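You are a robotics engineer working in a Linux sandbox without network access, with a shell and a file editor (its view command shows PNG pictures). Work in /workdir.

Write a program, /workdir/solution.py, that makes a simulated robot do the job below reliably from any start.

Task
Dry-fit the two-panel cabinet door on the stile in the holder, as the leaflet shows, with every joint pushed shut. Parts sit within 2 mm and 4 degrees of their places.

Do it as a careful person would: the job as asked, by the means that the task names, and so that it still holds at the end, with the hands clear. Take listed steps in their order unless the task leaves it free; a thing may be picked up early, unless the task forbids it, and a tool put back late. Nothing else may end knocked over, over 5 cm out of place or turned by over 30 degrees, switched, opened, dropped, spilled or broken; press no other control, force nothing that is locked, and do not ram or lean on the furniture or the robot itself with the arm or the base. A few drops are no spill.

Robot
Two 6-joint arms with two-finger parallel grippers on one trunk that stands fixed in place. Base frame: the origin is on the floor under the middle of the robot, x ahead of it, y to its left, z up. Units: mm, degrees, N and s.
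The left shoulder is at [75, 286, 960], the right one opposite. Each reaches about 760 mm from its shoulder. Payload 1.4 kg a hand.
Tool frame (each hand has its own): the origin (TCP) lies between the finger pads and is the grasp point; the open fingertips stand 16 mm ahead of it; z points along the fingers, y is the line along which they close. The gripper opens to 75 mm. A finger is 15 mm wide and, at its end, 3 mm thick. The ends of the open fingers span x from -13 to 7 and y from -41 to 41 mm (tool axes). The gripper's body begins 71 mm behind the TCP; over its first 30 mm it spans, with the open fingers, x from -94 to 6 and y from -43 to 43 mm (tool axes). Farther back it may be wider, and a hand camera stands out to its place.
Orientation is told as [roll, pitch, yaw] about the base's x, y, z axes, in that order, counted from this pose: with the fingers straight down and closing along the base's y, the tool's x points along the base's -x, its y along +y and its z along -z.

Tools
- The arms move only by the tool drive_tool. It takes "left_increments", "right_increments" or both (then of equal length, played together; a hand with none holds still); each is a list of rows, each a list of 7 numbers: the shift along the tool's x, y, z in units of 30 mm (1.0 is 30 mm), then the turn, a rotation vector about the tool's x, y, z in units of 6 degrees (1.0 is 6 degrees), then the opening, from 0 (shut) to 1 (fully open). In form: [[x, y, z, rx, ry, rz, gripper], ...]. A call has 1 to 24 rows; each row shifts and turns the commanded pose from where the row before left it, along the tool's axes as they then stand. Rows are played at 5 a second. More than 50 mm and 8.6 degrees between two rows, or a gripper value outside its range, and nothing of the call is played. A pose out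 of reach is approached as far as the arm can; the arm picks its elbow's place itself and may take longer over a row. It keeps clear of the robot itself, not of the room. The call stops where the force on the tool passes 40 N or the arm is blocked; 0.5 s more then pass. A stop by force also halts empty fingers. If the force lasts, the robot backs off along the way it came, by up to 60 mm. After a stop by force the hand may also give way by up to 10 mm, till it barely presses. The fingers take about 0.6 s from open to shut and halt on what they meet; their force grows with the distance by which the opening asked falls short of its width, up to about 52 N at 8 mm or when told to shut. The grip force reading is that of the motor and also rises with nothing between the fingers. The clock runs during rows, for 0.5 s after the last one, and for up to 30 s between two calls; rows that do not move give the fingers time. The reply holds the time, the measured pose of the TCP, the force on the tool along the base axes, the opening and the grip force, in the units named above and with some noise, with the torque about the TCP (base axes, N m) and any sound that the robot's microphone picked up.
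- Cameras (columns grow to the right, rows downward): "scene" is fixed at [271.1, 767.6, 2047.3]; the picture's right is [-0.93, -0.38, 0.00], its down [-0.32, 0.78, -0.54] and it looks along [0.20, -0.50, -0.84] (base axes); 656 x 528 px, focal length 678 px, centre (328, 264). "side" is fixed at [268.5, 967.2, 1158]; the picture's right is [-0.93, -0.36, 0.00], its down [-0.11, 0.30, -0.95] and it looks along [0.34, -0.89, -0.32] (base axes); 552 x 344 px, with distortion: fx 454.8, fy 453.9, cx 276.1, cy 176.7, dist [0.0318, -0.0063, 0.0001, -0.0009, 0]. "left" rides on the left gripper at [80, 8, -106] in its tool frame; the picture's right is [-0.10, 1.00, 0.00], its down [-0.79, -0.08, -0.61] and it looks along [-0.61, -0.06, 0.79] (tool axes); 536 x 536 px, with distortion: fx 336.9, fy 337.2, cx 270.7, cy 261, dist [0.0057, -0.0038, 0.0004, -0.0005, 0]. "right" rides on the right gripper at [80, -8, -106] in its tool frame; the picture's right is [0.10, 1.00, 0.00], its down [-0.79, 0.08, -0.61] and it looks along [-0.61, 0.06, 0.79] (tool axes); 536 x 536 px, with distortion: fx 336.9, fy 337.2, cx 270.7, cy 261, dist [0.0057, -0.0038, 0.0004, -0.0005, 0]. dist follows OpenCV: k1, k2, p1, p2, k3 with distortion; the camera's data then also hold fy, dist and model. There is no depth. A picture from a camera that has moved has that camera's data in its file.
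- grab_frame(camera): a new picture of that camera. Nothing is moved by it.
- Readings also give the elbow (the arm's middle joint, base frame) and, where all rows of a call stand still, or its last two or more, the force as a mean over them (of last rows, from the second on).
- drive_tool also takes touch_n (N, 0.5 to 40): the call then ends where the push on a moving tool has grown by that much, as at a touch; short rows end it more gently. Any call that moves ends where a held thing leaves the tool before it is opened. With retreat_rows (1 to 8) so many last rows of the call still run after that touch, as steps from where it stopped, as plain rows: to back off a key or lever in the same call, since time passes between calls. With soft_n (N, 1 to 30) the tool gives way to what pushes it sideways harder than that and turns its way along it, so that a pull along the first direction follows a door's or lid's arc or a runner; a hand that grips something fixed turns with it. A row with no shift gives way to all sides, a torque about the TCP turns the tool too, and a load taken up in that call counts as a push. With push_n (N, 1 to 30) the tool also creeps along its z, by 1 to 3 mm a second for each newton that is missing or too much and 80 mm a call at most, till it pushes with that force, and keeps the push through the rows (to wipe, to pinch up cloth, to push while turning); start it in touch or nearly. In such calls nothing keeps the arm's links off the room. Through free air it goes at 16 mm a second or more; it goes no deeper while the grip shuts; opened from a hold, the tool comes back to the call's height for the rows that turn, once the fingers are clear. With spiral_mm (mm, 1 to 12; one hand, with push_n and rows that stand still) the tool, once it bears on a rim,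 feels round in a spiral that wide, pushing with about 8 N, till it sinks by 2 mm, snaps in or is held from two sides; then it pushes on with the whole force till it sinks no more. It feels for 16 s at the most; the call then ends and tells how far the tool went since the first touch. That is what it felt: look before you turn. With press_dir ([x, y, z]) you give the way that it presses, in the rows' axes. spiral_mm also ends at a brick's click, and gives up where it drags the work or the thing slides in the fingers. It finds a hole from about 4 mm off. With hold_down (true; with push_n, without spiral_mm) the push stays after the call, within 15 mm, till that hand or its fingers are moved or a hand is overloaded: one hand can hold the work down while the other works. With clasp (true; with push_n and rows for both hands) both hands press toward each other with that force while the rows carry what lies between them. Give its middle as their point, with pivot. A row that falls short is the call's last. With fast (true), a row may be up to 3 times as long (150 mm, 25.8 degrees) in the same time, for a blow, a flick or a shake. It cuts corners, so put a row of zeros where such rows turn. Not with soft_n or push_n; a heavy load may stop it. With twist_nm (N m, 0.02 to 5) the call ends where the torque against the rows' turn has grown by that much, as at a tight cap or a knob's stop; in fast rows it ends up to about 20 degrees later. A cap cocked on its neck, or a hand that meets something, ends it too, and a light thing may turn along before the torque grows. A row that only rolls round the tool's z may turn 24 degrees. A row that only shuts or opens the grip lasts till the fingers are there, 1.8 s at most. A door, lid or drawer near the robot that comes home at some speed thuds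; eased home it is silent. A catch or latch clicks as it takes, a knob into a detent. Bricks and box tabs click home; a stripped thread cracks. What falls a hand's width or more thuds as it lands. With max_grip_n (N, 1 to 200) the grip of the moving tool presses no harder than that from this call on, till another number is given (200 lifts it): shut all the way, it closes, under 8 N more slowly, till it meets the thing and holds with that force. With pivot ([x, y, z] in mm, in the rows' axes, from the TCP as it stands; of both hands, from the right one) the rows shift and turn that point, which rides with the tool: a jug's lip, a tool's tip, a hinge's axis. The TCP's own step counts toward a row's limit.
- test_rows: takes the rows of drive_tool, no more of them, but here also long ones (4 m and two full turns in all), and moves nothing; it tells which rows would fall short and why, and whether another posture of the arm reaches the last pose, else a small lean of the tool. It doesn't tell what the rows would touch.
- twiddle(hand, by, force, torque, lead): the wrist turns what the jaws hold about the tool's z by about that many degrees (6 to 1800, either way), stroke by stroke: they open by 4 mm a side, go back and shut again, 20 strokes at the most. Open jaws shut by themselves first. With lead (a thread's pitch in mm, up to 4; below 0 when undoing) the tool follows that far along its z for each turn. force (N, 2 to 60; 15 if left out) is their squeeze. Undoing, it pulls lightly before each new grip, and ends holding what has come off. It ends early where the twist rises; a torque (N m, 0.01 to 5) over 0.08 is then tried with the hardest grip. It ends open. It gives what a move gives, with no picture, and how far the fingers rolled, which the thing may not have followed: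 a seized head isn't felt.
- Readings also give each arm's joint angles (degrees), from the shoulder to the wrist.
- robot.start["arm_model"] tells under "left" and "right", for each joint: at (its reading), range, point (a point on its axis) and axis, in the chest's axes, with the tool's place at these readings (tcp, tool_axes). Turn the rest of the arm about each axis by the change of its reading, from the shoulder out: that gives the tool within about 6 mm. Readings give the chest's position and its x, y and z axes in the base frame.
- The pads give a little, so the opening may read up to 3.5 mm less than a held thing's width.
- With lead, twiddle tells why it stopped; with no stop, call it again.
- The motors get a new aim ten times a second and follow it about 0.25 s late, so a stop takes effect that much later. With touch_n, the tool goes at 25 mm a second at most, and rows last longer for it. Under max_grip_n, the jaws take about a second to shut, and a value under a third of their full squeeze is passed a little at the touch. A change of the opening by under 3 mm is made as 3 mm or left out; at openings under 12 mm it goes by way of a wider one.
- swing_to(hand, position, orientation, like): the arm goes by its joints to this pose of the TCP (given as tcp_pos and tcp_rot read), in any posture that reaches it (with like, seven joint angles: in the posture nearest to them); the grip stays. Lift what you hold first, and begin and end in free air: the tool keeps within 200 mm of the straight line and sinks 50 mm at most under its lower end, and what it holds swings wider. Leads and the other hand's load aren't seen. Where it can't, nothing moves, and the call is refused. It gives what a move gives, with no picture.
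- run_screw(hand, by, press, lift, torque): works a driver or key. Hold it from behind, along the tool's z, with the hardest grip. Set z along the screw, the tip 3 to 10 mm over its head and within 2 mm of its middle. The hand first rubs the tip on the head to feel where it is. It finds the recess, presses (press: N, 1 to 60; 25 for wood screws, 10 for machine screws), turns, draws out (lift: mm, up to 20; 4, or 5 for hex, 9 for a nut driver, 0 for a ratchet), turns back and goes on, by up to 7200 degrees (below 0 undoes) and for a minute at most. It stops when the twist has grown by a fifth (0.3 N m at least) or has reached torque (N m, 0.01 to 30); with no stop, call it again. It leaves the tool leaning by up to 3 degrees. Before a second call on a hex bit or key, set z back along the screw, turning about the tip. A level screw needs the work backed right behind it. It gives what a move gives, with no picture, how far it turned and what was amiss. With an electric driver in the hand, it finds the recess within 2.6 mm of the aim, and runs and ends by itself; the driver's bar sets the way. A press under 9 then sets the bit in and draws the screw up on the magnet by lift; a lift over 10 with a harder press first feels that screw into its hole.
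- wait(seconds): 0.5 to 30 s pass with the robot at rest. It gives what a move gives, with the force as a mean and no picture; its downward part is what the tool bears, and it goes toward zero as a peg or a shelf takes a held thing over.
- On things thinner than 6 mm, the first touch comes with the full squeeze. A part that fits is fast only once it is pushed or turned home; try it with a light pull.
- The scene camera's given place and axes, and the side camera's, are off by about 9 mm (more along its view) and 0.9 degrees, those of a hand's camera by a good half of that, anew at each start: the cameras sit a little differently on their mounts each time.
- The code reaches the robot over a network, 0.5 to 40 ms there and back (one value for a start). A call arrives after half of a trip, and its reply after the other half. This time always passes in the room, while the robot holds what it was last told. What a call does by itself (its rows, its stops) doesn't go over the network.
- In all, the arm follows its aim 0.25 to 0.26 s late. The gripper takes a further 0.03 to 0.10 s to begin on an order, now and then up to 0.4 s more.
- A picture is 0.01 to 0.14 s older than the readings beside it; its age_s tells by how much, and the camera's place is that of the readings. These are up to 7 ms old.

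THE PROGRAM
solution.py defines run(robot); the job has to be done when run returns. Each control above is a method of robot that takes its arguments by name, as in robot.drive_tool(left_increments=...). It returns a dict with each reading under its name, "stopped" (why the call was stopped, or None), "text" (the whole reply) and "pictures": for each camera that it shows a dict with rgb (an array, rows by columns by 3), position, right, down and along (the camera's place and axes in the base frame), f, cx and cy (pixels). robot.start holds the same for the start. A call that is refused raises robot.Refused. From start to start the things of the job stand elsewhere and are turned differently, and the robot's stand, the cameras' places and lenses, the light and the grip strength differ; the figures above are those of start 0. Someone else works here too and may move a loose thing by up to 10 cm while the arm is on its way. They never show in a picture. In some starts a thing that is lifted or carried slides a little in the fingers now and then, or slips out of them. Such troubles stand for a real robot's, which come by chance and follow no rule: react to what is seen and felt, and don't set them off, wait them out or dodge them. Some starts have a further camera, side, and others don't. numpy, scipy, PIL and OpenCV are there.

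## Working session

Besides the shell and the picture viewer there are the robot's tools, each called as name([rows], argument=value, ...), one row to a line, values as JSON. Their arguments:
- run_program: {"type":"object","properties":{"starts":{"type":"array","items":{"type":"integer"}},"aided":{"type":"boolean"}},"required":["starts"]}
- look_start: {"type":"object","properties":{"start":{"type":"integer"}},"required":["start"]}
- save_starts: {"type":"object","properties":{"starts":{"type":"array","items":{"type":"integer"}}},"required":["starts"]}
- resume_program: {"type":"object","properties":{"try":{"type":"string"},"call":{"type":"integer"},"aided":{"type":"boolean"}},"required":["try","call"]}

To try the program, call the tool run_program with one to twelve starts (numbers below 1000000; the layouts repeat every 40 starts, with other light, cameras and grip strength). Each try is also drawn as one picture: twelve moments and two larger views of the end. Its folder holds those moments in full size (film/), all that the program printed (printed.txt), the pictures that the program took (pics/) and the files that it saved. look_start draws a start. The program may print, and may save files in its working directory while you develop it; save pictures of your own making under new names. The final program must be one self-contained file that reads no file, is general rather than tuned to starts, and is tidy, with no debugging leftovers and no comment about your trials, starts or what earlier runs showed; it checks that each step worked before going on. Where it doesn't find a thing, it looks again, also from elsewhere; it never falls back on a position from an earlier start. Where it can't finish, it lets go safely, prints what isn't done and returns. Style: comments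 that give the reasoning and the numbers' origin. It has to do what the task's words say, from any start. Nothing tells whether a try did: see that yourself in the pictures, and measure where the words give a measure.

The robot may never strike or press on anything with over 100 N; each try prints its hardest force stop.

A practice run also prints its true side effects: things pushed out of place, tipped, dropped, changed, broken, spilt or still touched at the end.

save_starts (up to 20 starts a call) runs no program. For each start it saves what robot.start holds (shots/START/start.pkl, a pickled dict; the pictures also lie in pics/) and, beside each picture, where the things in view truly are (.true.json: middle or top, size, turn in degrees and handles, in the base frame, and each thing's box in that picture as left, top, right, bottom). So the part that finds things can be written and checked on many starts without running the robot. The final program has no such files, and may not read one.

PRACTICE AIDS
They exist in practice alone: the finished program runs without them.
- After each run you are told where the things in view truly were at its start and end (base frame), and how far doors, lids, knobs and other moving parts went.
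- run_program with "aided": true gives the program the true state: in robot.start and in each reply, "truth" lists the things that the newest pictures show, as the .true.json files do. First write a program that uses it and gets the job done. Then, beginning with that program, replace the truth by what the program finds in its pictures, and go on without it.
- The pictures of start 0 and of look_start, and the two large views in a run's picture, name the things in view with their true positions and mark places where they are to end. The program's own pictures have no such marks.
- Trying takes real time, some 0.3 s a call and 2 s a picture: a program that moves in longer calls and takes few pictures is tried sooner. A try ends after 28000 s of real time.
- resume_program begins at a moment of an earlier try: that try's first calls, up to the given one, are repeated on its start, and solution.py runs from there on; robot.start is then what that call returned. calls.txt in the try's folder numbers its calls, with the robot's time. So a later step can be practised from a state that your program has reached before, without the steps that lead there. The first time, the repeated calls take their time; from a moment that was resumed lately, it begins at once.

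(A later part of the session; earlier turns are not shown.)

run_program(starts=[80,97,90,85,82,96], aided=true)

```text
start 80: the program ran to its end; ended at 2561 s after 1237 calls; force stops 0; side effects: none; picture: runs/046_start80/film.png
truly, at the start (base frame, mm): door stile middle [437.0, -79.0, 750.0], turned -94.0 degrees; narrow rail middle [562.0, 185.0, 750.0], turned -91.0 degrees; wide rail middle [493.0, 270.0, 750.0], turned -96.0 degrees; narrow rail middle [495.0, 394.0, 750.0], turned -75.0 degrees; beech tenon middle [421.0, -368.0, 765.0], turned -87.0 degrees; beech tenon middle [424.0, -433.0, 765.0], turned -87.0 degrees; beech tenon middle [471.0, -365.0, 765.0], turned -87.0 degrees; beech tenon middle [474.0, -431.0, 765.0], turned -87.0 degrees; beech tenon middle [521.0, -363.0, 765.0], turned -87.0 degrees; beech tenon middle [524.0, -429.0, 765.0], turned -87.0 degrees; door panel middle [760.0, -313.0, 818.0], turned -86.0 degrees; door panel middle [816.0, -308.0, 818.0], turned -86.0 degrees; door stile middle [666.0, -74.0, 774.0], turned 38.0 degrees; tenon block middle [472.0, -398.0, 749.0], turned -87.0 degrees
truly, at the end (base frame, mm): door stile middle [437.0, -79.0, 750.0], turned -94.0 degrees; narrow rail middle [646.0, -218.0, 862.0], turned 90.0 degrees; wide rail middle [648.0, -62.0, 862.0], turned -93.0 degrees; narrow rail middle [645.0, 105.0, 866.0], turned -95.0 degrees; beech tenon middle [647.0, 99.0, 797.0], turned 89.0 degrees; beech tenon middle [648.0, -61.0, 797.0], turned -92.0 degrees; beech tenon middle [647.0, -217.0, 797.0], turned -90.0 degrees; beech tenon middle [474.0, -431.0, 765.0], turned -87.0 degrees; beech tenon middle [520.0, -363.0, 765.0], turned -87.0 degrees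; beech tenon middle [524.0, -429.0, 765.0], turned -87.0 degrees; door panel middle [646.0, -143.0, 862.0], turned -90.0 degrees; door panel middle [646.0, 26.0, 869.0], turned -86.0 degrees; door stile middle [647.0, -60.0, 774.0], turned 90.0 degrees; panel stand middle [745.0, -307.0, 753.0], turned -135.0 degrees; tenon block middle [472.0, -398.0, 749.0], turned -87.0 degrees
EXC
calls 1237 2412s

start 97: the program ran to its end; ended at 3237 s after 1851 calls; force stops 0; side effects: none; picture: runs/046_start97/film.png
truly, at the start (base frame, mm): door stile middle [499.0, 83.0, 750.0], turned -98.0 degrees; narrow rail middle [516.0, 341.0, 750.0], turned -89.0 degrees; wide rail middle [510.0, 415.0, 750.0], turned -93.0 degrees; narrow rail middle [573.0, 519.0, 750.0], turned -79.0 degrees; beech tenon middle [456.0, -181.0, 765.0], turned -85.0 degrees; beech tenon middle [462.0, -247.0, 765.0], turned -85.0 degrees; beech tenon middle [506.0, -177.0, 765.0], turned -85.0 degrees; beech tenon middle [512.0, -242.0, 765.0], turned -85.0 degrees; beech tenon middle [556.0, -172.0, 765.0], turned -85.0 degrees; beech tenon middle [561.0, -238.0, 765.0], turned -85.0 degrees; door panel middle [715.0, -245.0, 818.0], turned -83.0 degrees; door panel middle [770.0, -238.0, 818.0], turned -83.0 degrees; door stile middle [647.0, 90.0, 774.0], turned -90.0 degrees; tenon block middle [509.0, -210.0, 749.0], turned -85.0 degrees
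truly, at the end (base frame, mm): door stile middle [498.0, 83.0, 750.0], turned -98.0 degrees; narrow rail middle [647.0, 248.0, 862.0], turned -90.0 degrees; wide rail middle [647.0, 89.0, 862.0], turned -90.0 degrees; narrow rail middle [647.0, -69.0, 862.0], turned 89.0 degrees; beech tenon middle [647.0, 247.0, 797.0], turned -90.0 degrees; beech tenon middle [647.0, 90.0, 797.0], turned 90.0 degrees; beech tenon middle [647.0, -69.0, 797.0], turned -91.0 degrees; beech tenon middle [511.0, -242.0, 765.0], turned -85.0 degrees; beech tenon middle [555.0, -172.0, 765.0], turned -85.0 degrees; beech tenon middle [561.0, -238.0, 765.0], turned -85.0 degrees; door panel middle [460.0, 103.0, 760.0], turned 30.0 degrees; door panel middle [647.0, 170.0, 861.0], turned -90.0 degrees; door stile middle [647.0, 89.0, 774.0], turned -90.0 degrees; tenon block middle [508.0, -210.0, 749.0], turned -85.0 degrees; panel stand middle [738.0, -196.0, 753.0], turned -128.0 degrees
EXC
calls 1851 3601s

start 90: the program ran to its end; ended at 1757 s after 1104 calls; force stops 0; side effects: none; picture: runs/046_start90/film.png
truly, at the start (base frame, mm): door stile middle [462.0, 114.0, 750.0], turned -91.0 degrees; narrow rail middle [471.0, 339.0, 750.0], turned -84.0 degrees; wide rail middle [487.0, 417.0, 750.0], turned -94.0 degrees; narrow rail middle [552.0, 557.0, 750.0], turned -112.0 degrees; beech tenon middle [418.0, -165.0, 765.0], turned -112.0 degrees; beech tenon middle [394.0, -226.0, 765.0], turned -112.0 degrees; beech tenon middle [465.0, -184.0, 765.0], turned -112.0 degrees; beech tenon middle [440.0, -245.0, 765.0], turned -112.0 degrees; beech tenon middle [511.0, -203.0, 765.0], turned -112.0 degrees; beech tenon middle [486.0,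 -264.0, 765.0], turned -112.0 degrees; door panel middle [675.0, -217.0, 818.0], turned -88.0 degrees; door panel middle [731.0, -215.0, 818.0], turned -88.0 degrees; door stile middle [343.0, 134.0, 762.0], turned -91.0 degrees; tenon block middle [452.0, -214.0, 749.0], turned -112.0 degrees
truly, at the end (base frame, mm): door stile middle [597.0, 90.0, 774.0], turned 90.0 degrees; narrow rail middle [597.0, 248.0, 862.0], turned -90.0 degrees; wide rail middle [597.0, 90.0, 862.0], turned -90.0 degrees; narrow rail middle [597.0, -68.0, 862.0], turned 90.0 degrees; beech tenon middle [597.0, 91.0, 797.0], turned -90.0 degrees; beech tenon middle [597.0, 249.0, 797.0], turned -89.0 degrees; beech tenon middle [597.0, 248.0, 927.0], turned -90.0 degrees; beech tenon middle [597.0, -68.0, 798.0], turned -90.0 degrees; beech tenon middle [597.0, -68.0, 927.0], turned -90.0 degrees; beech tenon middle [597.0, 90.0, 927.0], turned 90.0 degrees; door panel middle [597.0, 172.0, 861.0], turned -90.0 degrees; door panel middle [597.0, 9.0, 861.0], turned -90.0 degrees; door stile middle [597.0, 90.0, 949.0], turned 90.0 degrees
The door is together.
calls 1104 2166s

start 85: the program ran to its end; ended at 3464 s after 1619 calls; force stops 0; side effects: none; picture: runs/046_start85/film.png
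truly, at the start (base frame, mm): door stile middle [433.0, -93.0, 750.0], turned -90.0 degrees; narrow rail middle [440.0, 172.0, 750.0], turned -96.0 degrees; wide rail middle [434.0, 273.0, 750.0], turned -97.0 degrees; narrow rail middle [559.0, 406.0, 750.0], turned -97.0 degrees; beech tenon middle [425.0, -340.0, 765.0], turned -126.0 degrees; beech tenon middle [387.0, -394.0, 765.0], turned -126.0 degrees; beech tenon middle [466.0, -369.0, 765.0], turned -126.0 degrees; beech tenon middle [428.0, -423.0, 765.0], turned -126.0 degrees; beech tenon middle [507.0, -398.0, 765.0], turned -126.0 degrees; beech tenon middle [468.0, -452.0, 765.0], turned -126.0 degrees; door panel middle [646.0, -363.0, 818.0], turned -79.0 degrees; door panel middle [701.0, -352.0, 818.0], turned -79.0 degrees; door stile middle [587.0, -35.0, 774.0], turned 126.0 degrees; tenon block middle [447.0, -396.0, 749.0], turned -126.0 degrees
truly, at the end (base frame, mm): door stile middle [433.0, -93.0, 750.0], turned -90.0 degrees; narrow rail middle [596.0, 99.0, 862.0], turned -89.0 degrees; wide rail middle [597.0, -62.0, 863.0], turned -90.0 degrees; narrow rail middle [596.0, -218.0, 862.0], turned 90.0 degrees; beech tenon middle [597.0, -60.0, 797.0], turned -90.0 degrees; beech tenon middle [597.0, 98.0, 798.0], turned 91.0 degrees; beech tenon middle [466.0, -369.0, 765.0], turned -126.0 degrees; beech tenon middle [596.0, -217.0, 797.0], turned -90.0 degrees; beech tenon middle [507.0, -398.0, 765.0], turned -126.0 degrees; beech tenon middle [468.0, -452.0, 765.0], turned -126.0 degrees; door panel middle [597.0, -143.0, 862.0], turned 90.0 degrees; door panel middle [597.0, 20.0, 866.0], turned 90.0 degrees; door stile middle [597.0, -60.0, 774.0], turned 90.0 degrees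; leaflet middle [859.0, 283.0, 873.0], turned -97.0 degrees
EXC
calls 1619 3079s

start 82: the program ran to its end; ended at 2018 s after 1214 calls; force stops 0; side effects: dr stile1 is still touched; picture: runs/046_start82/film.png
truly, at the start (base frame, mm): door stile middle [373.0, -102.0, 750.0], turned -91.0 degrees; narrow rail middle [433.0, 140.0, 750.0], turned -105.0 degrees; wide rail middle [431.0, 231.0, 750.0], turned -96.0 degrees; narrow rail middle [396.0, 347.0, 750.0], turned -108.0 degrees; beech tenon middle [366.0, -373.0, 765.0], turned -70.0 degrees; beech tenon middle [388.0, -435.0, 765.0], turned -70.0 degrees; beech tenon middle [413.0, -356.0, 765.0], turned -70.0 degrees; beech tenon middle [435.0, -418.0, 765.0], turned -70.0 degrees; beech tenon middle [460.0, -339.0, 765.0], turned -70.0 degrees; beech tenon middle [482.0, -402.0, 765.0], turned -70.0 degrees; door panel middle [652.0, -315.0, 818.0], turned -111.0 degrees; door panel middle [704.0, -334.0, 818.0], turned -111.0 degrees; door stile middle [617.0, -134.0, 773.0], turned -160.0 degrees; tenon block middle [424.0, -387.0, 749.0], turned -70.0 degrees
truly, at the end (base frame, mm): door stile middle [537.0, -111.0, 955.0], turned -90.0 degrees; narrow rail middle [543.0, -268.0, 863.0], turned 90.0 degrees; wide rail middle [543.0, -111.0, 862.0], turned -90.0 degrees; narrow rail middle [543.0, 46.0, 862.0], turned -90.0 degrees; beech tenon middle [547.0, 47.0, 797.0], turned -90.0 degrees; beech tenon middle [547.0, -111.0, 797.0], turned -90.0 degrees; beech tenon middle [547.0, -268.0, 797.0], turned -90.0 degrees; beech tenon middle [539.0, 46.0, 927.0], turned -90.0 degrees; beech tenon middle [539.0, -112.0, 927.0], turned -90.0 degrees;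 beech tenon middle [539.0, -269.0, 928.0], turned -90.0 degrees; door panel middle [543.0, -192.0, 861.0], turned -90.0 degrees; door panel middle [543.0, -30.0, 861.0], turned -90.0 degrees; door stile middle [547.0, -111.0, 774.0], turned -90.0 degrees; panel stand middle [666.0, -308.0, 753.0], turned -128.0 degrees; tenon block middle [424.0, -387.0, 749.0], turned -71.0 degrees
EXC
calls 1214 2360s

start 96: the program ran to its end; ended at 3520 s after 1483 calls; force stops 0; side effects: none; picture: runs/046_start96/film.png
truly, at the start (base frame, mm): door stile middle [346.0, -47.0, 750.0], turned -82.0 degrees; narrow rail middle [345.0, 226.0, 750.0], turned -85.0 degrees; wide rail middle [431.0, 309.0, 750.0], turned -91.0 degrees; narrow rail middle [379.0, 412.0, 750.0], turned -83.0 degrees; beech tenon middle [360.0, -312.0, 765.0], turned -112.0 degrees; beech tenon middle [336.0, -374.0, 765.0], turned -112.0 degrees; beech tenon middle [407.0, -331.0, 765.0], turned -112.0 degrees; beech tenon middle [383.0, -392.0, 765.0], turned -112.0 degrees; beech tenon middle [453.0, -349.0, 765.0], turned -112.0 degrees; beech tenon middle [429.0, -410.0, 765.0], turned -112.0 degrees; door panel middle [585.0, -352.0, 818.0], turned -108.0 degrees; door panel middle [639.0, -369.0, 818.0], turned -108.0 degrees; door stile middle [564.0, 41.0, 762.0], turned -94.0 degrees; tenon block middle [395.0, -361.0, 749.0], turned -112.0 degrees; panel stand middle [615.0, -361.0, 753.0], turned -108.0 degrees
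truly, at the end (base frame, mm): door stile middle [346.0, -47.0, 750.0], turned -82.0 degrees; narrow rail middle [499.0, 149.0, 862.0], turned -89.0 degrees; wide rail middle [498.0, -11.0, 863.0], turned -91.0 degrees; narrow rail middle [497.0, -169.0, 862.0], turned 90.0 degrees; beech tenon middle [497.0, -9.0, 798.0], turned -91.0 degrees; beech tenon middle [497.0, 148.0, 796.0], turned -90.0 degrees; beech tenon middle [407.0, -331.0, 765.0], turned -112.0 degrees; beech tenon middle [497.0, -168.0, 797.0], turned -90.0 degrees; beech tenon middle [453.0, -349.0, 765.0], turned -112.0 degrees; beech tenon middle [429.0, -410.0, 765.0], turned -112.0 degrees; door panel middle [497.0, -93.0, 862.0], turned -90.0 degrees; door panel middle [498.0, 71.0, 866.0], turned -91.0 degrees; door stile middle [497.0, -10.0, 774.0], turned -90.0 degrees; panel stand middle [588.0, -346.0, 753.0], turned -126.0 degrees; tenon block middle [394.0, -361.0, 749.0], turned -112.0 degrees; lid middle [837.0, -500.0, 913.0], turned -78.0 degrees
EXC
calls 1483 2879s
```

```bash
cd /workdir; for s in 80 97 90 85 82 96; do echo "#### $s"; W=120 ./trc $s | grep "SETBACK\|=====\|Error" | sed 's/===== //' | tr '\n' ';' | cut -c1-2200; echo; done
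```

```text
#### 80
[56] lower stile;[156] lower left tenon;[220] lower middle tenon;[274] lower right tenon;[317] left rail;[399] middle rail;[452] right rail;[457] SETBACK no grasp gets the rail into its seat;[459] right rail;[511] right panel;[530] SETBACK the jaws did not close on the panel;[538] right panel;[553] SETBACK the right arm was stopped: stopped in row 1 (right hand): the held thing left the tool; the commanded pose;[560] right panel;[652] left panel;[811] SETBACK the left panel is jammed;[817] left panel;[913] SETBACK not found: panel;[917] left panel;[992] SETBACK not found: panel;[996] left panel;[1076] SETBACK not found: panel;[1079] left panel;[1155] SETBACK not found: panel;[1158] left panel;[1237] SETBACK not found: panel;

#### 97
[56] lower stile;[64] lower left tenon;[136] lower middle tenon;[195] lower right tenon;[236] left rail;[278] middle rail;[330] right rail;[394] left panel;[620] SETBACK the panel does not go in;[626] left panel;[896] SETBACK the panel does not go in;[902] left panel;[1132] SETBACK the panel does not go in;[1136] left panel;[1360] SETBACK the panel is not in its seat;[1366] left panel;[1465] SETBACK not found: panel;[1469] left panel;[1637] right panel;[1642] SETBACK no grasp gets the panel into its seat;[1644] right panel;[1730] SETBACK not found: panel;[1734] right panel;[1793] SETBACK no grasp gets the panel into its seat;[1797] right panel;[1851] SETBACK no grasp gets the panel into its seat;

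#### 90
[60] lower stile;[133] lower left tenon;[183] lower middle tenon;[246] lower right tenon;[290] left rail;[330] middle rail;[391] right rail;[460] left panel;[560] right panel;[659] upper left tenon;[728] upper middle tenon;[799] upper right tenon;[871] upper stile;[1072] upper stile;

#### 85
[71] lower stile;[154] lower left tenon;[223] lower middle tenon;[264] lower right tenon;[319] left rail;[344] SETBACK something holds the left arm back;[348] left rail;[470] middle rail;[516] right rail;[576] right panel;[671] left panel;[930] SETBACK the left panel is jammed;[936] left panel;[1038] SETBACK not found: panel;[1042] left panel;[1137] SETBACK not found: panel;[1141] left panel;[1232] SETBACK not found: panel;[1236] left panel;[1327] SETBACK not found: panel;[1331] left panel;[1423] SETBACK not found: panel;[1427] left panel;[1524] SETBACK not found: panel;[1528] left panel;[1619] SETBACK not found: panel;

#### 82
[82] lower stile;[140] lower left tenon;[193] lower middle tenon;[240] lower right tenon;[281] left rail;[321] middle rail;[424] right rail;[478] right panel;[576] left panel;[651] upper left tenon;[697] upper middle tenon;[745] upper right tenon;[786] upper stile;[891] SETBACK the right arm does not reach;[898] upper stile;[982] SETBACK the right arm does not reach;[989] upper stile;[1015] SETBACK the right arm does not reach;[1021] upper stile;[1050] SETBACK the right arm does not reach;[1057] upper stile;[1084] SETBACK the right arm does not reach;[1091] upper stile;[1116] SETBACK the right arm does not reach;[1123] upper stile;[1147] SETBACK the right arm does not reach;[1154] upper stile;[1179] SETBACK the right arm does not reach;[1186] upper stile;[1214] SETBACK the right arm does not reach;

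#### 96
[62] lower stile;[117] lower left tenon;[171] lower middle tenon;[236] lower right tenon;[287] left rail;[326] middle rail;[385] right rail;[440] right panel;[540] left panel;[703] SETBACK the left panel is jammed;[711] left panel;[809] SETBACK not found: panel;[813] left panel;[902] SETBACK not found: panel;[906] left panel;[1011] SETBACK not found: panel;[1015] left panel;[1113] SETBACK not found: panel;[1118] left panel;[1207] SETBACK not found: panel;[1211] left panel;[1301] SETBACK not found: panel;[1305] left panel;[1392] SETBACK not found: panel;[1396] left panel;[1483] SETBACK not found: panel;
```

```bash
cd /workdir && for s in 80 97 90 85 82 96; do d=runs/046_start$s; echo $s $(stat -c %y $d/L001.jpg | cut -c12-19) $(stat -c %y $d/trace.txt | cut -c12-19) $(stat -c %y $d/film.png | cut -c12-19); done; for d in runs/036_*; do echo $d $(stat -c %y $d/L001.jpg | cut -c12-19) $(stat -c %y $d/trace.txt | cut -c12-19) $(tail -1 $d/printed.txt); done; nproc; uptime; df -h /workdir | tail -1
```

```text
80 13:50:17 14:29:19 00:00:00
97 13:50:19 14:49:08 00:00:00
90 13:49:47 14:24:56 00:00:00
85 13:49:55 14:40:14 00:00:00
82 13:50:11 14:28:14 00:00:00
96 13:50:15 14:36:54 00:00:00
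runs/036_start41 07:33:56 08:02:07 calls 1044 1779s
runs/036_start44 07:33:56 08:01:23 calls 986 1732s
runs/036_start46 07:33:43 07:52:18 calls 781 1214s
runs/036_start50 07:33:49 08:17:39 calls 1460 2725s
runs/036_start56 07:33:47 07:47:56 calls 379 939s
runs/036_start69 07:33:41 08:05:41 calls 1167 2008s
runs/036_start72 07:33:53 07:58:55 calls 925 1584s
runs/036_start77 07:33:57 08:21:25 calls 691 2935s
2
 17:32:56 up 20:54,  0 users,  load average: 0.06, 0.03, 0.01
/dev/vda        252G   13G   69G  16% /
```

```bash
cd /workdir && W=190 ./ev 85 | awk -F'[][]' '$2>=671 && $2<=945' | grep -v "still\|groove\|] look\|] above"
```

```text
[671] seated right panel [0. -0.7 2.1 0. -0.3 1.7] [-0.2 -0.2]
[671] true 2.062305223871064 [([597.0, -140.0, 861.0], 90.0, 0)]
[671] ===== left panel
[676] drag 0.67 right 0 [-52.6 0. 65.5 0. 125. -0.] 15.0 [17.6 -19.4 0.2 0. 0. 37.5]
[686] pinch 30.4 [1. -0.6 0.5]
[687] pinch 22.0 [-2.3 -0.4 -0.4]
[688] pinch 14.0 [-3.2 -0.9 -0.7]
[689] MOVED panel stand [18. -5. 0. 16.]
[689] pinch 5.2 [-0.4 0.1 0.4]
[691] dragged [-0.7 0. 1.5 -0.4 -0. 0.1] [3. 0.8 0.7]
[699] plan 2.5 right [-58.5 0. 66.4 0. 130. -0.] {'lean': 0, 'slant': 0, 'spare': 20, 'cost': 0.0} (np.float64(23.0), 133)
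[711] lifted True [674.5 -311.4 854.9] [0.7 -0.7 -0.] [0.1 0.1 1.] [([683.0, -353.0, 855.0], -41.0, 6)]
[711] plan 2.3 right [-58.3 0. 62.5 0.1 129.4 0.] None (np.float64(23.0), 133)
[742] cant [-0.5 -0.4 0. -1. -0.6 0.]
[745] dab 0 [-0.3 1.6 -0.7] [0.2 0.4 -1.7]
[750] dab 0 [2.7 3.6 6.7] [-0.5 -0.8 0.]
[756] dab 0 [0.7 3.8 6.4] [-3. -0.3 -1.6]
[762] dab 0 [0.5 3.4 6.5] [-2.9 -1.3 -1.1]
[768] dab 0 [2.5 2.4 6.4] [-2. -0.8 -1.2]
[774] dab 0 [1.7 3.7 6.7] [-0.7 -0.1 -0.3]
[785] cant [-0.5 -0.4 0. -1. -0.6 0.]
[789] dab 0 [1.1 1.8 1.3] [1.6 -0.5 -0.7]
[793] dab 0 [-0.6 4.2 5.9] [-11.4 -3.7 -4.8]
[794] dab 1.2 [2.4 1.3 5.5] [0.5 -0.1 1.8]
[800] dab 0 [2.5 2.3 6.2] [-2.8 -0.9 -1.7]
[801] dab 1.2 [2.6 0.9 5.5] [1. 0.3 1.8]
[805] dab 0 [2.3 2.9 6.4] [-2.9 -1.6 -1.3]
[811] dab 0 [2.5 3.3 6.5] [-0.6 -0.8 0.4]
[817] dab 0 [2.1 3.1 6.6] [0. -0.6 0.1]
[840] cant [-0.4 -0.4 0. -1. -0.6 0.]
[844] dab 0 [0.6 1.4 -0.] [2.4 0.3 1.]
[848] dab 0 [-0.3 1.8 2.5] [-3.8 -1.7 -1.9]
[850] entered [-0.9 1.5 135.2 -0.9 1.9 134.2] [-3.8 -1.7 -1.9] [-0.1 -0.2]
[854] stood up 30 26.196152422706632 [-0.5 1.7 0.9 0.2 0.1 -0.3]
[857] followed [-47.2 7.7 30.3 13.6 -8.2 -22.9 -30.9 -34.2 -33.8 -37. -34.6 -46.5 -43.8 -40.1 -45.6 -49.4 -49.8 -56.9 -62.4] [-0.2 0.1 9.6 -0.3 -0. 4.8]
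[859] seated left panel [-0.2 0.1 9.6 -0.3 0.1 4.7] [-0.2 -0.4]
[871] rub right [0.5 -2.7 1.5 0.7 0.2 0.6] [-5.8 -2.1 1.6] [([601.0, -142.0, 861.0], 90.0, 3), ([602.0, 21.0, 867.0], 90.0, 4)]
[872] rub right [19.2 0.2 1.6 0.6 1.8 0.] [-2.5 2.7 -1.5] [([601.0, -143.0, 862.0], 90.0, 3), ([602.0, 20.0, 867.0], 90.0, 4)]
[873] rub right [12.3 1.5 -0.1 0.4 1.1 0.1] [0.3 0.4 -1.] [([600.0, -142.0, 861.0], 90.0, 2), ([601.0, 21.0, 867.0], 90.0, 3)]
[876] seated left panel [-0.5 -0.7 9. -0.6 -0.1 5.1] [-0.1 0.]
[892] press left 0 3 give 8.4 pitch 90 sunk 1.7 [-0.4 -0. 9.1 -0.7 -0.1 1.1] [-0.2 1.3 0.3] [0.1 0.4]
[896] press left 0 5 give 8.4 pitch 90 sunk 0.1 [-0.4 0. 9.1 -0.7 0. 0.9] [0.5 -3. 0.7] [-0. 0.8]
[900] press left 0 8 give 8.4 pitch 90 sunk 0.0 [-0.4 -0. 9.2 -0.7 -0. 1.1] [-0.6 -3. 0.8] [0.2 0.6]
[903] seated left panel [-0.8 -0.3 9.3 -1.1 0.6 0.9] [0.1 0.5]
[912] rub right [1.1 -0.9 2.5 0.1 0.3 0.3] [-4.7 -2.7 2.2] [([601.0, -143.0, 862.0], 90.0, 3), ([602.0, 21.0, 866.0], 90.0, 4)]
[913] rub right [19.7 1.2 2.6 0.2 1.9 0.] [-4.1 2.3 0.4] [([601.0, -143.0, 862.0], 90.0, 3), ([602.0, 20.0, 866.0], 90.0, 5)]
[914] rub right [12.1 1. 0.1 0.1 1.1 -0.2] [-1.3 -2.4 0.5] [([600.0, -143.0, 862.0], 90.0, 2), ([601.0, 21.0, 866.0], 90.0, 4)]
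[917] seated left panel [-0.2 -1.4 9.3 -0.3 0.6 4.1] [-0.7 0.2]
[925] rub right [2. -1.6 2.6 0.3 0.3 0.3] [-4.6 -1.9 1.5] [([600.0, -143.0, 862.0], 90.0, 3), ([602.0, 21.0, 867.0], 90.0, 4)]
[926] rub right [20.1 1.2 3.2 0.3 2.1 0.2] [-1. 3.9 -2.2] [([601.0, -143.0, 862.0], 90.0, 3), ([603.0, 20.0, 867.0], 90.0, 4)]
[927] rub right [13.3 1.8 0.3 0.1 1.1 -0.1] [-2.6 -1.4 1.8] [([599.0, -143.0, 862.0], 90.0, 2), ([601.0, 21.0, 867.0], 90.0, 3)]
[930] seated left panel [-0.2 -1.3 9.3 -0.3 0.5 4.8] [-0.7 0.1]
[930] true 9.293028828994068 [([597.0, 21.0, 867.0], 90.0, 2)]
[930] SETBACK the left panel is jammed
[936] ===== left panel
[937] draw near left [595. 64.3 941.7] [593.6 64.9 941.7] 50.0 [594.5 63. 867.5 1.1 2.1 -72.5]
```

```bash
cd /workdir && for d in runs/03[0-9]_* runs/04[0-9]_*; do [ -f $d/trace.txt ] && sed 's/  */ /g; s/\[ /[/g; s/ \]/]/g' $d/trace.txt | awk -v d=$(basename $d) '/=====/{p=($0 ~ /panel/); n=$3; s=""} p&&/\] plan /{pl=$NF; pl2=$(NF-1)} p&&/entered/{e=$0; sub(/.*entered /,"",e); sub(/\].*/,"]",e)} p&&/slid /{s=$0; sub(/.*slid /,"",s); sub(/\].*/,"]",s)} p&&/followed/{f=$0; sub(/.*\] \[/,"[",f); gsub(/[^0-9.-]/,"",pl2); print d,n,pl2,pl,"ent",e,"slid",s,"->",f}'; done | sed 's/np.float64//; s/64//' | cut -c1-190
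```

```text
032_start42 right 0 50) ent [0.4 -1.1 133. 0.4 -0.6 133.5] slid [0.5 -1. 51.8 0.5 0.2 52.2] -> [0. -0. 1.2 0. 0. 1.3]
032_start44 left 14 133) ent [0.9 1.4 133. 0.9 1.1 132.9] slid  -> [0.2 -0. 1.5 0.2 0.1 1.1]
032_start44 right 3 80) ent [0.4 1. 132.5 0.4 1.7 133.1] slid [0.4 -3.7 84.1 0.4 -1.8 83.7] -> [-0. -0. 1.7 -0. -0. 1.7]
032_start59 left 3 50) ent [-2.6 3. 122.2 -2.7 1.9 116.4] slid [-6.4 -1.6 122.8 -6.5 -0.6 116.7] -> [0.1 -0.1 1.6 0.1 -0. 1.]
032_start59 right 18 133) ent [1.2 1.2 133.2 1.2 1.7 133.1] slid  -> [0.5 0. 3.8 0.4 -0. 9.1]
032_start69 right 0 50) ent [0.3 -0.4 133.2 0.3 -0.4 133.5] slid [-0.5 -0.7 50.1 -0.5 -0.7 50.3] -> [0. -0. 1.1 0. -0. 1.1]
032_start69 left 6 133) ent [-0.6 -0.4 131. -0.7 0.6 131.1] slid  -> [0.2 -0.2 1.9 0.2 0. 1.3]
035_start42 left 14 133) ent [-1. 1.5 132. -1. 1.2 132.1] slid  -> [-0. -0.1 1.7 -0. -0. 1.4]
036_start41 right 0 50) ent [0.7 0.2 130.1 0.7 0.9 129.8] slid [-1.2 -1.4 50.8 -1.3 1.6 50.8] -> [0.1 -0. 1.9 0.1 0. 1.7]
036_start41 left 23 133) ent [1. 1.1 134.3 1. 1.6 134.2] slid  -> [0.1 -0. 1.7 0.1 -0. 1.4]
036_start44 left 14 133) ent [0.4 2.3 132.3 0.4 1.4 132.5] slid  -> [0.1 0. 2. 0.1 -0.1 2.2]
036_start44 right 0 80) ent [0.4 0.3 130.6 0.4 -0.4 130.9] slid [-0.1 -0.3 82.1 -0.1 0.4 82.2] -> [-0.2 -0. 1.3 -0.2 -0.1 1.6]
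036_start50 left 10 133) ent [1.9 -0.6 129.3 1.9 -3.2 130.1] slid  -> [-0.7 0.1 4.7 -0.9 0.1 -3.2]
036_start50 right 10 133) ent [-0.6 2.3 132.5 -0.6 2.1 131.9] slid  -> [0. 0.1 -4.9 0. 0. -4.5]
036_start69 right 0 50) ent [-0.7 -0.6 120.2 -0.7 0.4 118.5] slid [0.2 0.9 51.3 0.2 2.1 51.3] -> [-0. 0. 1.3 -0. 0. 1.4]
036_start69 left 6 133) ent [-1.2 0.2 131.4 -1.2 -0.3 131.1] slid  -> [0.2 -0.1 2. 0.2 -0. 1.4]
036_start72 right 23 133) ent [0.4 3. 134.9 0.4 3.6 134.4] slid  -> [0.1 -0. 1.1 0.1 0. 1.1]
036_start72 left 23 133) ent [-0.7 1.2 134.7 -0.7 1.1 134.1] slid  -> [0.1 -0.1 1.2 0.1 0.1 1.2]
039_start50 left 10 133) ent [1.1 1.1 132.8 1.1 1.3 133.1] slid  -> [-0. -0. 2. -0. -0. 1.6]
039_start50 right 10 133) ent [0.3 0.6 132.5 0.3 1.2 131.6] slid  -> [-0. -0.3 1.2 -0. 0.2 1.1]
046_start80 right .28.0 133) ent [-1.4 1.9 135.2 -1.4 2.1 134.8] slid  -> [-0. 0. 1.1 -0. -0.1 1.2]
046_start80 left .18.0 133) ent [-0.7 1.6 133.9 -0.7 1.8 133.2] slid  -> [0. 0.2 21.9 0. 0.2 22.2]
046_start82 right .-0.0 50) ent [-2. 0.8 129.4 -2. -0.6 130.4] slid [-1.1 1. 52.1 -1.1 0.6 52.8] -> [0.1 -0.1 0.9 0.1 0. 1.2]
046_start82 left .6.0 133) ent [-0.1 0.2 130.9 -0.1 0.8 130.] slid  -> [0. 0. 1.5 0. -0.1 2.]
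046_start85 right .-0.0 50) ent [-1.5 -0.6 123.7 -1.5 -0.7 123.2] slid [-0.4 -0.3 52.4 -0.4 0.1 52.8] -> [0. -0. 1.3 0. 0. 1.6]
046_start85 left .23.0 133) ent [-0.9 1.5 135.2 -0.9 1.9 134.2] slid  -> [-0.2 0.1 9.6 -0.3 -0. 4.8]
046_start90 left .23.0 133) ent [-1.4 1.5 135.5 -1.4 1.8 133.8] slid  -> [0.1 0. 0.8 0.1 -0. 2.1]
046_start90 right .10.0 133) ent [2.2 1.3 131.1 2.2 1.2 131.4] slid  -> [0.1 -0.2 1.3 0.1 0.1 2.]
046_start96 right .-0.0 50) ent [-2.1 -1.1 130.9 -2.1 -0.1 130.9] slid [-0.7 2.2 54.9 -0.7 1.7 54.8] -> [-0. -0. 1.7 -0. 0. 1.3]
046_start96 left .-0.0 100) ent [-0.3 0.1 132.5 -0.3 0.5 131.8] slid [-0.3 0.7 102.2 -0.3 1.1 102.] -> [-0.3 -0.2 8.8 -0.4 -0.2 4.2]
046_start97 left .28.0 133) ent [-1.2 1.7 135.3 -1.2 0.5 134.4] slid  -> [-0. -0. 5.1 -0. -0. 4.8]
046_start97 left .28.0 133) ent [-1.4 1.2 136.1 -1.4 1.4 135.6] slid  -> [0.1 0.1 2.1 0.1 0. 3.8]
```

```bash
cd /workdir && W=170 ./ev 82 | awk -F'[][]' '$2>=786 && $2<=990' | grep -v "still\|groove\|] look\|] above"; W=170 ./ev 97 | awk -F'[][]' '$2>=394 && $2<=640' | grep -v "still\|groove\|] look\|] above" | head -50
```

```text
[786] seated upper right tenon [-0. -0. 1. -0. 0. 1.] [-0.1]
[786] true 1.0087352847758275 [([547.0, -267.0, 928.0], -91.0, 2)]
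[786] ===== upper stile
[790] plan 2.2 right [32. 11. -0. 90. 0. 0.] {'lean': 0, 'slant': 0, 'spare': 20, 'cost': 0.0} (np.float64(-0.0), 14)
[801] lifted True [385.3 -119. 795.5] [-0. -1. 0.] [-1. 0. 0.] [([373.0, -103.0, 794.0], -91.0, 90)]
[801] plan 1.5 right [33.1 11.9 -0.1 90. 0. -0.] None (np.float64(-0.0), 14)
[831] down [0.7 0.4 19.5 0.7 -0.2 18.6] [-0.8 -0.1 0.9]
[835] entered [1.1 -1.2 9.5 1.1 0.8 11.7] [1.1 0.6 -0.6] [0.3 0.1 0.4]
[840] seated upper stile [0.7 -0.6 0.4 0.6 -0.1 12.] [-0.5 -0.7 -0.5]
[855] press right 0.0 18 give 6.3 pitch 36 sunk 0.4 [0.3 -0.2 0.5 0.2 -0. 11.1] [2. -0.3 2.5] [-2.3 -2.7 -2.1]
[856] righted 8.078534012942214
[860] press right 0.0 27 give 6.5 pitch 36 sunk 0.0 [0.3 -0.3 0.6 0.2 -0.1 11.3] [4.7 0.9 2.3] [-1.3 -1.6 -0.8]
[861] righted 4.877324202325099
[862] drive_tool ['stopped in row 9 (right hand): the arm was blocked (hand on something outside); the commanded pose is now the measured one']
[865] press right 0.0 35 give 6.4 pitch 36 sunk 4.9 [0.3 0. 0.3 0.2 0. 10.6] [14.5 -1.2 -2.2] [3. 2.5 2.9]
[866] righted -8.856881944571114
[869] seated upper stile [0.2 -0.1 1.2 0.1 0.1 10.2] [5.2 4.6 5.2]
[877] FAR 0 right [18.1 4.9 4.4 -1.4 5.6 -0.5] [-0.1 -2.9 3.5 -6.3 -1.1 0.8] [-0.7 -0.1 0.1]
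[882] FAR 0 right [10.1 2.7 -1.4 -0.8 3.7 -0.5] [-0.1 -2.5 4.4 -5.7 -0.8 0.6] [0.6 0.1 0.]
[883] FAR 1 right [7.7 1.5 4.6 -0.3 2.2 -0.4] [-0.1 -0.8 0.1 -1.5 -0.7 0.5] [4.2 0.6 1.2]
[891] press right 157.5 18 give 3.3 pitch 24 sunk 6.9 [-0.2 0.1 12.4 -0.3 0.5 2.3] [-7.1 -3.3 0.6] [10. 10.3 10.8]
[891] SETBACK the right arm does not reach
[896] drive_tool ['right hand out of reach, approached as far as the arm can: row 4 (row 4: joint 4 at its end (1 is at the shoulder); short by 21.0 mm and 4.0 degrees)']
[898] ===== upper stile
[904] seated upper stile [0.3 0.1 9.4 0.3 -0.6 4.9] [8.9 9. 9.2]
[916] righted -28.03425418784343
[920] press right 0.0 18 give 5.4 pitch 30 sunk 0.0 [-0. -0.1 6.4 -0. -0.1 6.3] [3.6 0.1 2.3] [0.7 0.6 1.]
[924] press right 0.0 27 give 5.6 pitch 30 sunk 0.4 [0. -0.1 6.4 0. -0.1 6.6] [4.6 -0. 2.4] [0. -0.3 -0.2]
[925] drive_tool ['stopped in row 8 (right hand): the arm was blocked (hand on something outside); the commanded pose is now the measured one']
[928] press right 0.0 35 give 5.2 pitch 30 sunk 14.3 [-0. 0.3 6.4 -0. 0.4 5.6] [19.7 -3.6 -10.8] [6. 5.6 5.9]
[929] righted -19.949496341671534
[932] seated upper stile [0.3 -0.3 5.8 0.3 0. 5.] [8.4 8.4 8.6]
[948] righted -22.772664205416845
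[952] press left -157.5 18 give 5.7 pitch 30 sunk 0.0 [-0. -0.2 6. -0. -0.2 6.] [8. -0.7 1.9] [-0.2 0.2 0.4]
[955] seated upper stile [0.5 -0.2 6.3 0.5 -0.2 5.9] [-0.3 -0.1 -0.2]
[961] FAR 0 right [15.1 3.8 -1.6 -1.2 3.8 -0.2] [0. -0.5 0.6 -4.1 0.7 -0.1] [1.4 0.5 1.7]
[962] FAR 1 right [7.3 1.8 0.4 -0.6 1.6 0.] [0. -0.1 -0.3 -1.3 0.4 -0.2] [0.4 0.4 -0.3]
[968] FAR 0 right [6. 1. -3.5 -0.7 1.8 0.1] [0.1 -0.2 0.9 -2.6 0.6 -0.1] [0.8 -0.5 0.9]
[977] press right 0.0 18 give 5.1 pitch 36 sunk 1.5 [0.2 0.5 1.2 0.1 0.2 9.5] [-2.5 -2.3 2.1] [6.5 6.2 6.4]
[978] righted -21.59679209761157
[982] press right 0.0 27 give 4.1 pitch 36 sunk 5.1 [0.2 0.4 1.6 0.1 0.2 7.7] [-12.2 -4.4 -0.6] [10.2 9.8 9.8]
[982] SETBACK the right arm does not reach
[989] ===== upper stile
[394] seated right rail [-1. 0.2 -0.1 -1. 0.1 -0.1] []
[394] true -0.1369789266640069 [([646.0, -68.0, 862.0], 89.0, 180)]
[394] ===== left panel
[399] drag 0.97 right 0 [54.9 0. 31.4 133.8 0. -120.4] -45.0 [-40. -9. 0.1 0. 0. -43.]
[408] pinch 30.3 [-1. -0.1 0.2]
[409] pinch 22.8 [-1.5 0.8 0.6]
[410] MOVED panel stand [4. 3. 0. -10.]
[410] pinch 13.9 [-0.5 -0.3 1.2]
[411] MOVED panel stand [34. -24. 0. -40.]
[411] pinch 5.1 [1. 0.2 0.1]
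[412] MOVED panel stand [-44. 68. 0. 5.]
[413] dragged [-1.3 1.1 -0. -0.5 -0.4 0.2] [-0.2 0.2 -0.6]
[421] plan 2.5 right [61.5 0. 58. 127.3 0. -127.3] {'lean': 0, 'slant': 0, 'spare': 20, 'cost': 0.0} (np.float64(28.0), 133)
[434] lifted True [702.3 -198.9 851.] [-0.6 -0.8 0.1] [-0. 0.1 1.] [([711.0, -174.0, 855.0], -128.0, 5)]
[434] plan 2.6 right [59.9 0. 57. 122.8 0.2 -131.4] None (np.float64(28.0), 133)
[452] cant [-0.6 -0.5 0. -1. -0.6 0.]
[455] dab 0 [0.1 0.4 3.1] [1. 0.9 0.]
[456] dab 1.2 [0.1 1.8 1.9] [-2.2 -1.2 1.]
[461] dab 0 [0.2 0.7 5.7] [0.5 0.3 -1.]
[462] dab 1.2 [0.8 0.9 3.] [-0.7 -0.6 1.]
[464] entered [-1.7 0.2 137.6 -1.7 1.1 135.9] [-0.7 -0.6 1.] [0.2 0.4]
[473] cant [-0.7 -0.5 0. -1. -0.6 0.]
[478] dab 0 [1.1 0.7 2.6] [-2.4 -0.1 1.3]
[483] dab 0 [0.7 2.2 6.3] [0.2 0.1 -1.4]
[484] dab 1.2 [1. 0.3 3.1] [-1.5 -0.7 2.]
[486] entered [-0.9 0.5 137.6 -0.9 1.2 136.1] [-1.5 -0.7 2.] [0.2 0.2]
[499] cant [-0.6 -0.5 0. -1. -0.6 0.]
[502] dab 0 [0.7 0.8 2.5] [0.1 0.9 1.1]
[507] dab 0 [-0.5 1.9 4.9] [-0.2 -0.4 -0.6]
[508] dab 1.2 [0.2 0.5 3.3] [1.3 -0.2 1.5]
[510] entered [-1.1 0.3 137.6 -1.1 1.1 136.1] [1.3 -0.2 1.5] [0.2 0.1]
[533] cant [-0.7 -0.5 0. -1. -0.6 0.]
[535] dab 0 [0.5 0.8 3.1] [2.1 0.2 0.1]
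[536] dab 1.2 [-0.2 0.5 1.8] [-1. -1.3 0.8]
[541] dab 0 [-0.2 1.4 6.1] [-0.6 0.9 -1.9]
[542] dab 1.2 [1.8 -1.8 2.2] [-11. -4. 0.]
[544] entered [0.2 0.6 137.1 0.2 1.5 135.2] [-11. -4. 0.] [0.9 1.1]
[556] cant [-0.7 -0.5 0. -1. -0.6 0.]
[561] dab 0 [0.2 0.7 3.5] [-1.1 -0.4 0.4]
[562] dab 1.2 [-0. 0.9 2.5] [-2.7 -0.2 0.1]
[567] dab 0 [-0.6 1.2 5.2] [-0.2 -0.5 -0.1]
[568] dab 1.2 [-0.2 1.2 3.1] [-3.6 -1.8 1.5]
[570] entered [0.6 0.4 137.5 0.6 1.1 136.3] [-3.6 -1.8 1.5] [0.4 0.4]
[585] cant [-0.7 -0.5 0. -1. -0.6 0.]
[590] dab 0 [-1.2 0.3 -0.7] [-2. -0.4 -0.2]
[593] dab 0 [1.9 1.5 6.6] [0.6 -0.3 -0.8]
[599] dab 0 [0.7 0.6 6.2] [-1.7 -0.4 -1.]
[600] dab 1.2 [1.5 0. 4.9] [-0.7 -0.5 0.9]
[606] dab 0 [-0. 0.6 7.3] [-1.9 -1.8 -1.2]
[612] dab 0 [1.1 -0.3 6.4] [-1.1 -1.5 -1.9]
```

```bash
cd /workdir && for d in runs/036_start{41,44,69,72} runs/046_start90; do echo "## $d"; sed 's/  */ /g; s/\[ /[/g; s/ \]/]/g' $d/trace.txt | awk '/===== upper stile/{p=1} p&&/\] press|SETBACK|stopped|\] push|entered|seated/' | cut -c1-135; done
```

```text
## runs/036_start41
[1011] entered [-0.4 -0.5 11.8 -0.4 -0.2 10.2] [0.2 0.3 -0.8] [-0.2 0.1 0.5]
[1016] seated upper stile [-0.1 -0.4 1.2 -0.1 -0.2 0.9] [-0.1 -0.1 -0.2]
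[1032] press left -157.5 18 give 6.5 pitch 36 sunk 0.7 [0. -0. 0. 0. -0. 0.] [1.6 0.3 1.8] [-0.6 -0.5 -0.3]
[1035] seated upper stile [0. -0.1 0.2 0. -0.2 0.6] [-0. -0.1 -0.1]
[1037] seated upper stile [-0. -0.2 -0.2 -0. -0.2 0.7] [-0.2 -0.2 -0.2]
[1039] seated upper stile [-0. -0.2 -0.2 -0. -0.3 0.6] [-0.2 -0.2 -0.2]
## runs/036_start44
[882] entered [-0. 0.8 20.5 -0.4 -0.5 5.2] [4.7 -2.8 -2.6] [-0.4 1.1 0.6]
[904] entered [0.1 -0.2 17.8 0.1 -1.1 20.5] [3.9 -3.3 -4.9] [-0.2 0.4 0.]
[935] entered [-0.3 -0. 17.3 -0.5 0.8 7.1] [-1. 1.3 -0.9] [-0.6 0.5 0.6]
[940] seated upper stile [-0.1 -1. 1.1 -0.1 0.5 0.4] [-1.3 -0.4 -0.5]
[956] press left -157.5 18 give 4.8 pitch 30 sunk 0.0 [0. 0. -0.3 0. 0. 0.6] [0.5 0.1 2.4] [-0.3 -0.2 -0.2]
[959] seated upper stile [0. -0.3 -0.1 0. 0.3 1.] [-0.3 -0.2 -0.1]
[974] press right 157.5 18 give 6.0 pitch 36 sunk 0.0 [0. 0. 0. 0. 0. 0.] [-1. -0.4 2.5] [0.3 0.1 0.2]
[977] seated upper stile [0. 0.1 0.1 0. 0.4 -0.3] [-0.3 -0.1 -0.3]
[979] seated upper stile [0.1 0.3 0.2 0.1 0.4 -0.4] [-0.2 -0.1 -0.3]
[981] seated upper stile [0.1 0.2 0.3 0.1 0.4 -0.5] [-0.2 -0.2 -0.3]
## runs/036_start69
[1112] entered [-1.1 -1. 9.4 -1.1 -0.5 10.4] [-1. -1.5 0.1] [0.4 0.2 -0.]
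[1117] seated upper stile [-0.1 0.2 1.4 -0.1 0.1 0.5] [0. -0.4 -0.4]
[1137] press left -157.5 18 give 5.7 pitch 36 sunk 0.5 [0. -0. 0. 0. -0. 0.] [2. -1.2 2.3] [-1. -0.8 -0.8]
[1140] seated upper stile [-0. -0.1 -0.3 -0. 0.4 0.1] [-0.3 -0.2 -0.3]
[1142] seated upper stile [-0. -0. -0.4 -0. 0.3 0.1] [-0.3 -0.2 -0.3]
[1144] seated upper stile [0. -0.1 -0.3 0. 0.2 0.2] [-0.3 -0.2 -0.3]
## runs/036_start72
[911] entered [0.6 -1.2 10.8 0.6 1.2 11.2] [2.2 2.3 -1.4] [1.2 0.5 0.8]
[916] seated upper stile [0.3 -0.1 0.5 0.3 0.1 -0.] [-0.3 -0.4 -0.4]
[918] seated upper stile [0.1 -0.1 0.6 0.1 0.2 -0.1] [-0.2 -0.3 -0.3]
[920] seated upper stile [0.2 -0.1 0.6 0.2 0. -0.1] [-0.2 -0.3 -0.5]
## runs/046_start90
[943] entered [1.8 0.7 19.9 1.7 4.7 19.8] [-1.1 1.6 0.1] [0.4 -0.3 -0.3]
[964] entered [2.2 -1.7 20. 2.1 5.8 19.6] [-1.6 3.1 1.4] [-0.5 -0.4 -0.4]
[1000] entered [0.5 2.7 19.9 0.5 5.3 19.6] [-2.5 1.7 -0.2] [0.1 -0.2 -0.3]
[1022] entered [1.1 -1.5 20.1 1.1 2.1 19.4] [-1.7 1.4 -3.3] [-0.3 -0.3 -0.3]
[1038] entered [2.5 -1.7 20. 2.5 2.9 19.4] [-0.2 0.7 -2.3] [-0.4 -0.5 -0.3]
[1067] entered [-2.9 -2.2 11.6 -3. 1.1 11.4] [-4.4 3.8 0.2] [-0.7 -0.9 -1.4]
[1072] seated upper stile [-1.7 -0.8 0. -1.7 0.1 0.5] [0.3 0.5 0.1]
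[1074] seated upper stile [-0.5 -0.2 0. -0.5 -0.1 0.1] [-0.3 -0.1 -0.3]
[1076] seated upper stile [-0.4 -0.3 0.2 -0.4 -0.1 0.1] [-0.3 -0.1 -0.4]
```

```bash
cd /workdir && for d in runs/036_start{41,44,50,69,72} runs/046_*; do echo "## $d"; sed 's/  */ /g; s/\[ /[/g; s/ \]/]/g' $d/trace.txt | awk '/=====/{p=($0 ~ /tenon|rail/); if(p) printf "\n%s %s %s:", $3,$4,$5} p&&/entered/{s=$0; sub(/.*entered \[/,"",s); split(s,a," "); printf " e%.0f", a[3]} p&&/\] push /{printf " push%s", $3} p&&/ seen /{s=$0; sub(/.*seen \[/,"",s); split(s,a," "); printf ">%.1f", a[3]} p&&/\] press /{s=$0; sub(/.*sunk [0-9.-]* \[/,"",s); split(s,a," "); printf " PRESS%s>%.1f", $5, a[3]} p&&/seated/{s=$0; sub(/.*[a-z] \[/,"",s); split(s,a," "); printf " =%.1f", a[3]}' | tr '\n' ';' | sed 's/lower /l/g; s/upper /u/g; s/ tenon/T/g; s/ rail /R/g'; echo; done
```

```text
## runs/036_start41
;lleftT: e12 push14>6.5 =6.4 PRESS18>0.0 =-0.3;lmiddleT: e20 e12 push14>-0.1 =0.6;lrightT: e19 e12 push14>8.8 push22>-1.6 =-0.3;leftR: e9 push16>-0.3 =0.6;middleR: e20 e1 =0.0;rightR: e1 push16>1.3 =0.7;uleftT: e12 push14>1.7 =1.4 PRESS18>0.0 =-0.3;umiddleT: e16 push14>-0.1 =-0.3;urightT: e20 e12 push14>10.4 push22>-0.4 =0.0
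## runs/036_start44
;lleftT: e13 push14>6.0 push22>4.2 =4.3 PRESS18>0.0 =-0.8;lmiddleT: e14 push14>7.5 push22>3.9 =-0.1;lrightT: e16 push14>7.8 push22>-1.5 =0.6;leftR: e11 push16>1.4 push26>0.9 =0.8;middleR: e18 e8 push16>1.7 push26>1.8 =0.9;rightR: e0 =0.5;uleftT: e16 push14>2.1 =1.6 PRESS18>-0.0 =0.3;umiddleT: e14 push14>10.1 push22>0.5 =0.3;urightT: e13 push14>9.4 push22>0.6 =0.9
## runs/036_start50
;lleftT: e14 push14>6.4 push22>-0.6 =-0.6;lmiddleT: e12 push14>10.5 push22>9.5 =12.7 PRESS18>5.0 PRESS27>0.0 =-0.6;lrightT: e14 push14>9.4 push22>1.2 =1.3;leftR: e10 push16>0.7 =0.7;middleR: e10 push16>0.1 =0.0;rightR: e1 push16>1.6 push26>1.7 =0.6
## runs/036_start69
;lleftT: e14 push14>8.7 push22>-0.5 =-0.4;lmiddleT: e13 push14>8.8 push22>-3.1 =-0.1;lrightT: e13 push14>9.4 push22>-0.3 =0.2;leftR: e7 push16>0.2 =-0.0;middleR: e19 e0 =-0.8;rightR: e2 push16>0.3 =0.5;uleftT: e12 push14>1.7 push22>1.6 =1.0;umiddleT: e16 push14>-0.6 =-0.5;urightT: e14 push14>9.2 push22>-0.5 =-0.3
## runs/036_start72
;lleftT: e12 push14>4.9 push22>-0.2 =-0.6;lmiddleT: e14 push14>9.6 push22>-0.0 =-0.3;lrightT: e20 e13 push14>9.6 push22>-0.2 =-0.2;leftR: e2 push16>1.2 =0.4;middleR: e19 e20 e19 e1 push16>0.1 =-0.4;rightR: e2 push16>1.3 =0.5;uleftT: e13 push14>8.8 push22>1.7 =-0.2;umiddleT: e12 push14>9.3 push22>-0.5 =-0.4;urightT: e12 push14>0.5 =0.7
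## runs/046_start80
;lleftT: e13 push14>8.9 push22>-0.1 =-0.4;lmiddleT: e14 push14>9.0 push22>0.1 =0.0;lrightT: e12 push14>0.1 =0.2;leftR: e8 push16>0.2 =0.6;middleR: e10 push16>0.6 =-0.0;rightR:;rightR: e5 push16>-0.0 =0.2
## runs/046_start82
;lleftT: e12 push14>3.9 push22>-0.5 =-0.3;lmiddleT: e12 push14>8.7 push22>0.3 =0.5;lrightT: e12 push14>-0.4 =0.1;leftR: e8 push16>0.8 =0.5;middleR: e19 e19 e19 e6 push16>-0.2 =-0.9;rightR: e0 =-0.1;uleftT: e11 push14>-0.3 =-0.3;umiddleT: e12 push14>-0.8 =-0.4;urightT: e16 push14>0.4 =1.0
## runs/046_start85
;lleftT: e14 push14>9.4 push22>1.0 =1.0;lmiddleT: e12 push14>-0.2 =0.2;lrightT: e14 push14>9.5 push22>0.4 =0.1;leftR:;leftR: e20 e20 e20 e20 e20 e7 push16>0.6 =0.1;middleR: e4 push16>-0.4 =0.0;rightR: e15 push16>-1.6 =0.2
## runs/046_start90
;lleftT: e15 push14>9.3 push22>0.2 =-0.2;lmiddleT: e12 push14>0.4 =0.4;lrightT: e12 push14>9.3 push22>1.3 =1.2;leftR: e9 push16>0.7 =0.0;middleR: e6 push16>1.2 =-0.2;rightR: e22 e1 push16>0.7 =0.7;uleftT: e12 push14>6.8 push22>-0.4 =-0.4;umiddleT: e13 push14>10.2 push22>1.0 =0.3;urightT: e13 push14>7.9 push22>0.1 =0.4
## runs/046_start96
;lleftT: e13 push14>5.9 push22>-0.1 =0.6;lmiddleT: e12 push14>3.1 push22>0.8 =0.7;lrightT: e13 push14>5.3 push22>-0.2 =0.4;leftR: e15 push16>0.3 =0.6;middleR: e4 push16>0.2 =0.2;rightR: e5 push16>0.2 =-0.1
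## runs/046_start97
;lleftT: e14 push14>9.5 push22>7.3 =6.8 PRESS18>0.9 PRESS27>0.0 =-0.2;lmiddleT: e12 push14>6.2 push22>-0.2 =-0.5;lrightT: e16 push14>2.2 push22>-0.2 =-0.2;leftR: e6 push16>-0.3 =-0.1;middleR: e3 push16>-0.1 =0.3;rightR: e1 =-0.1
```

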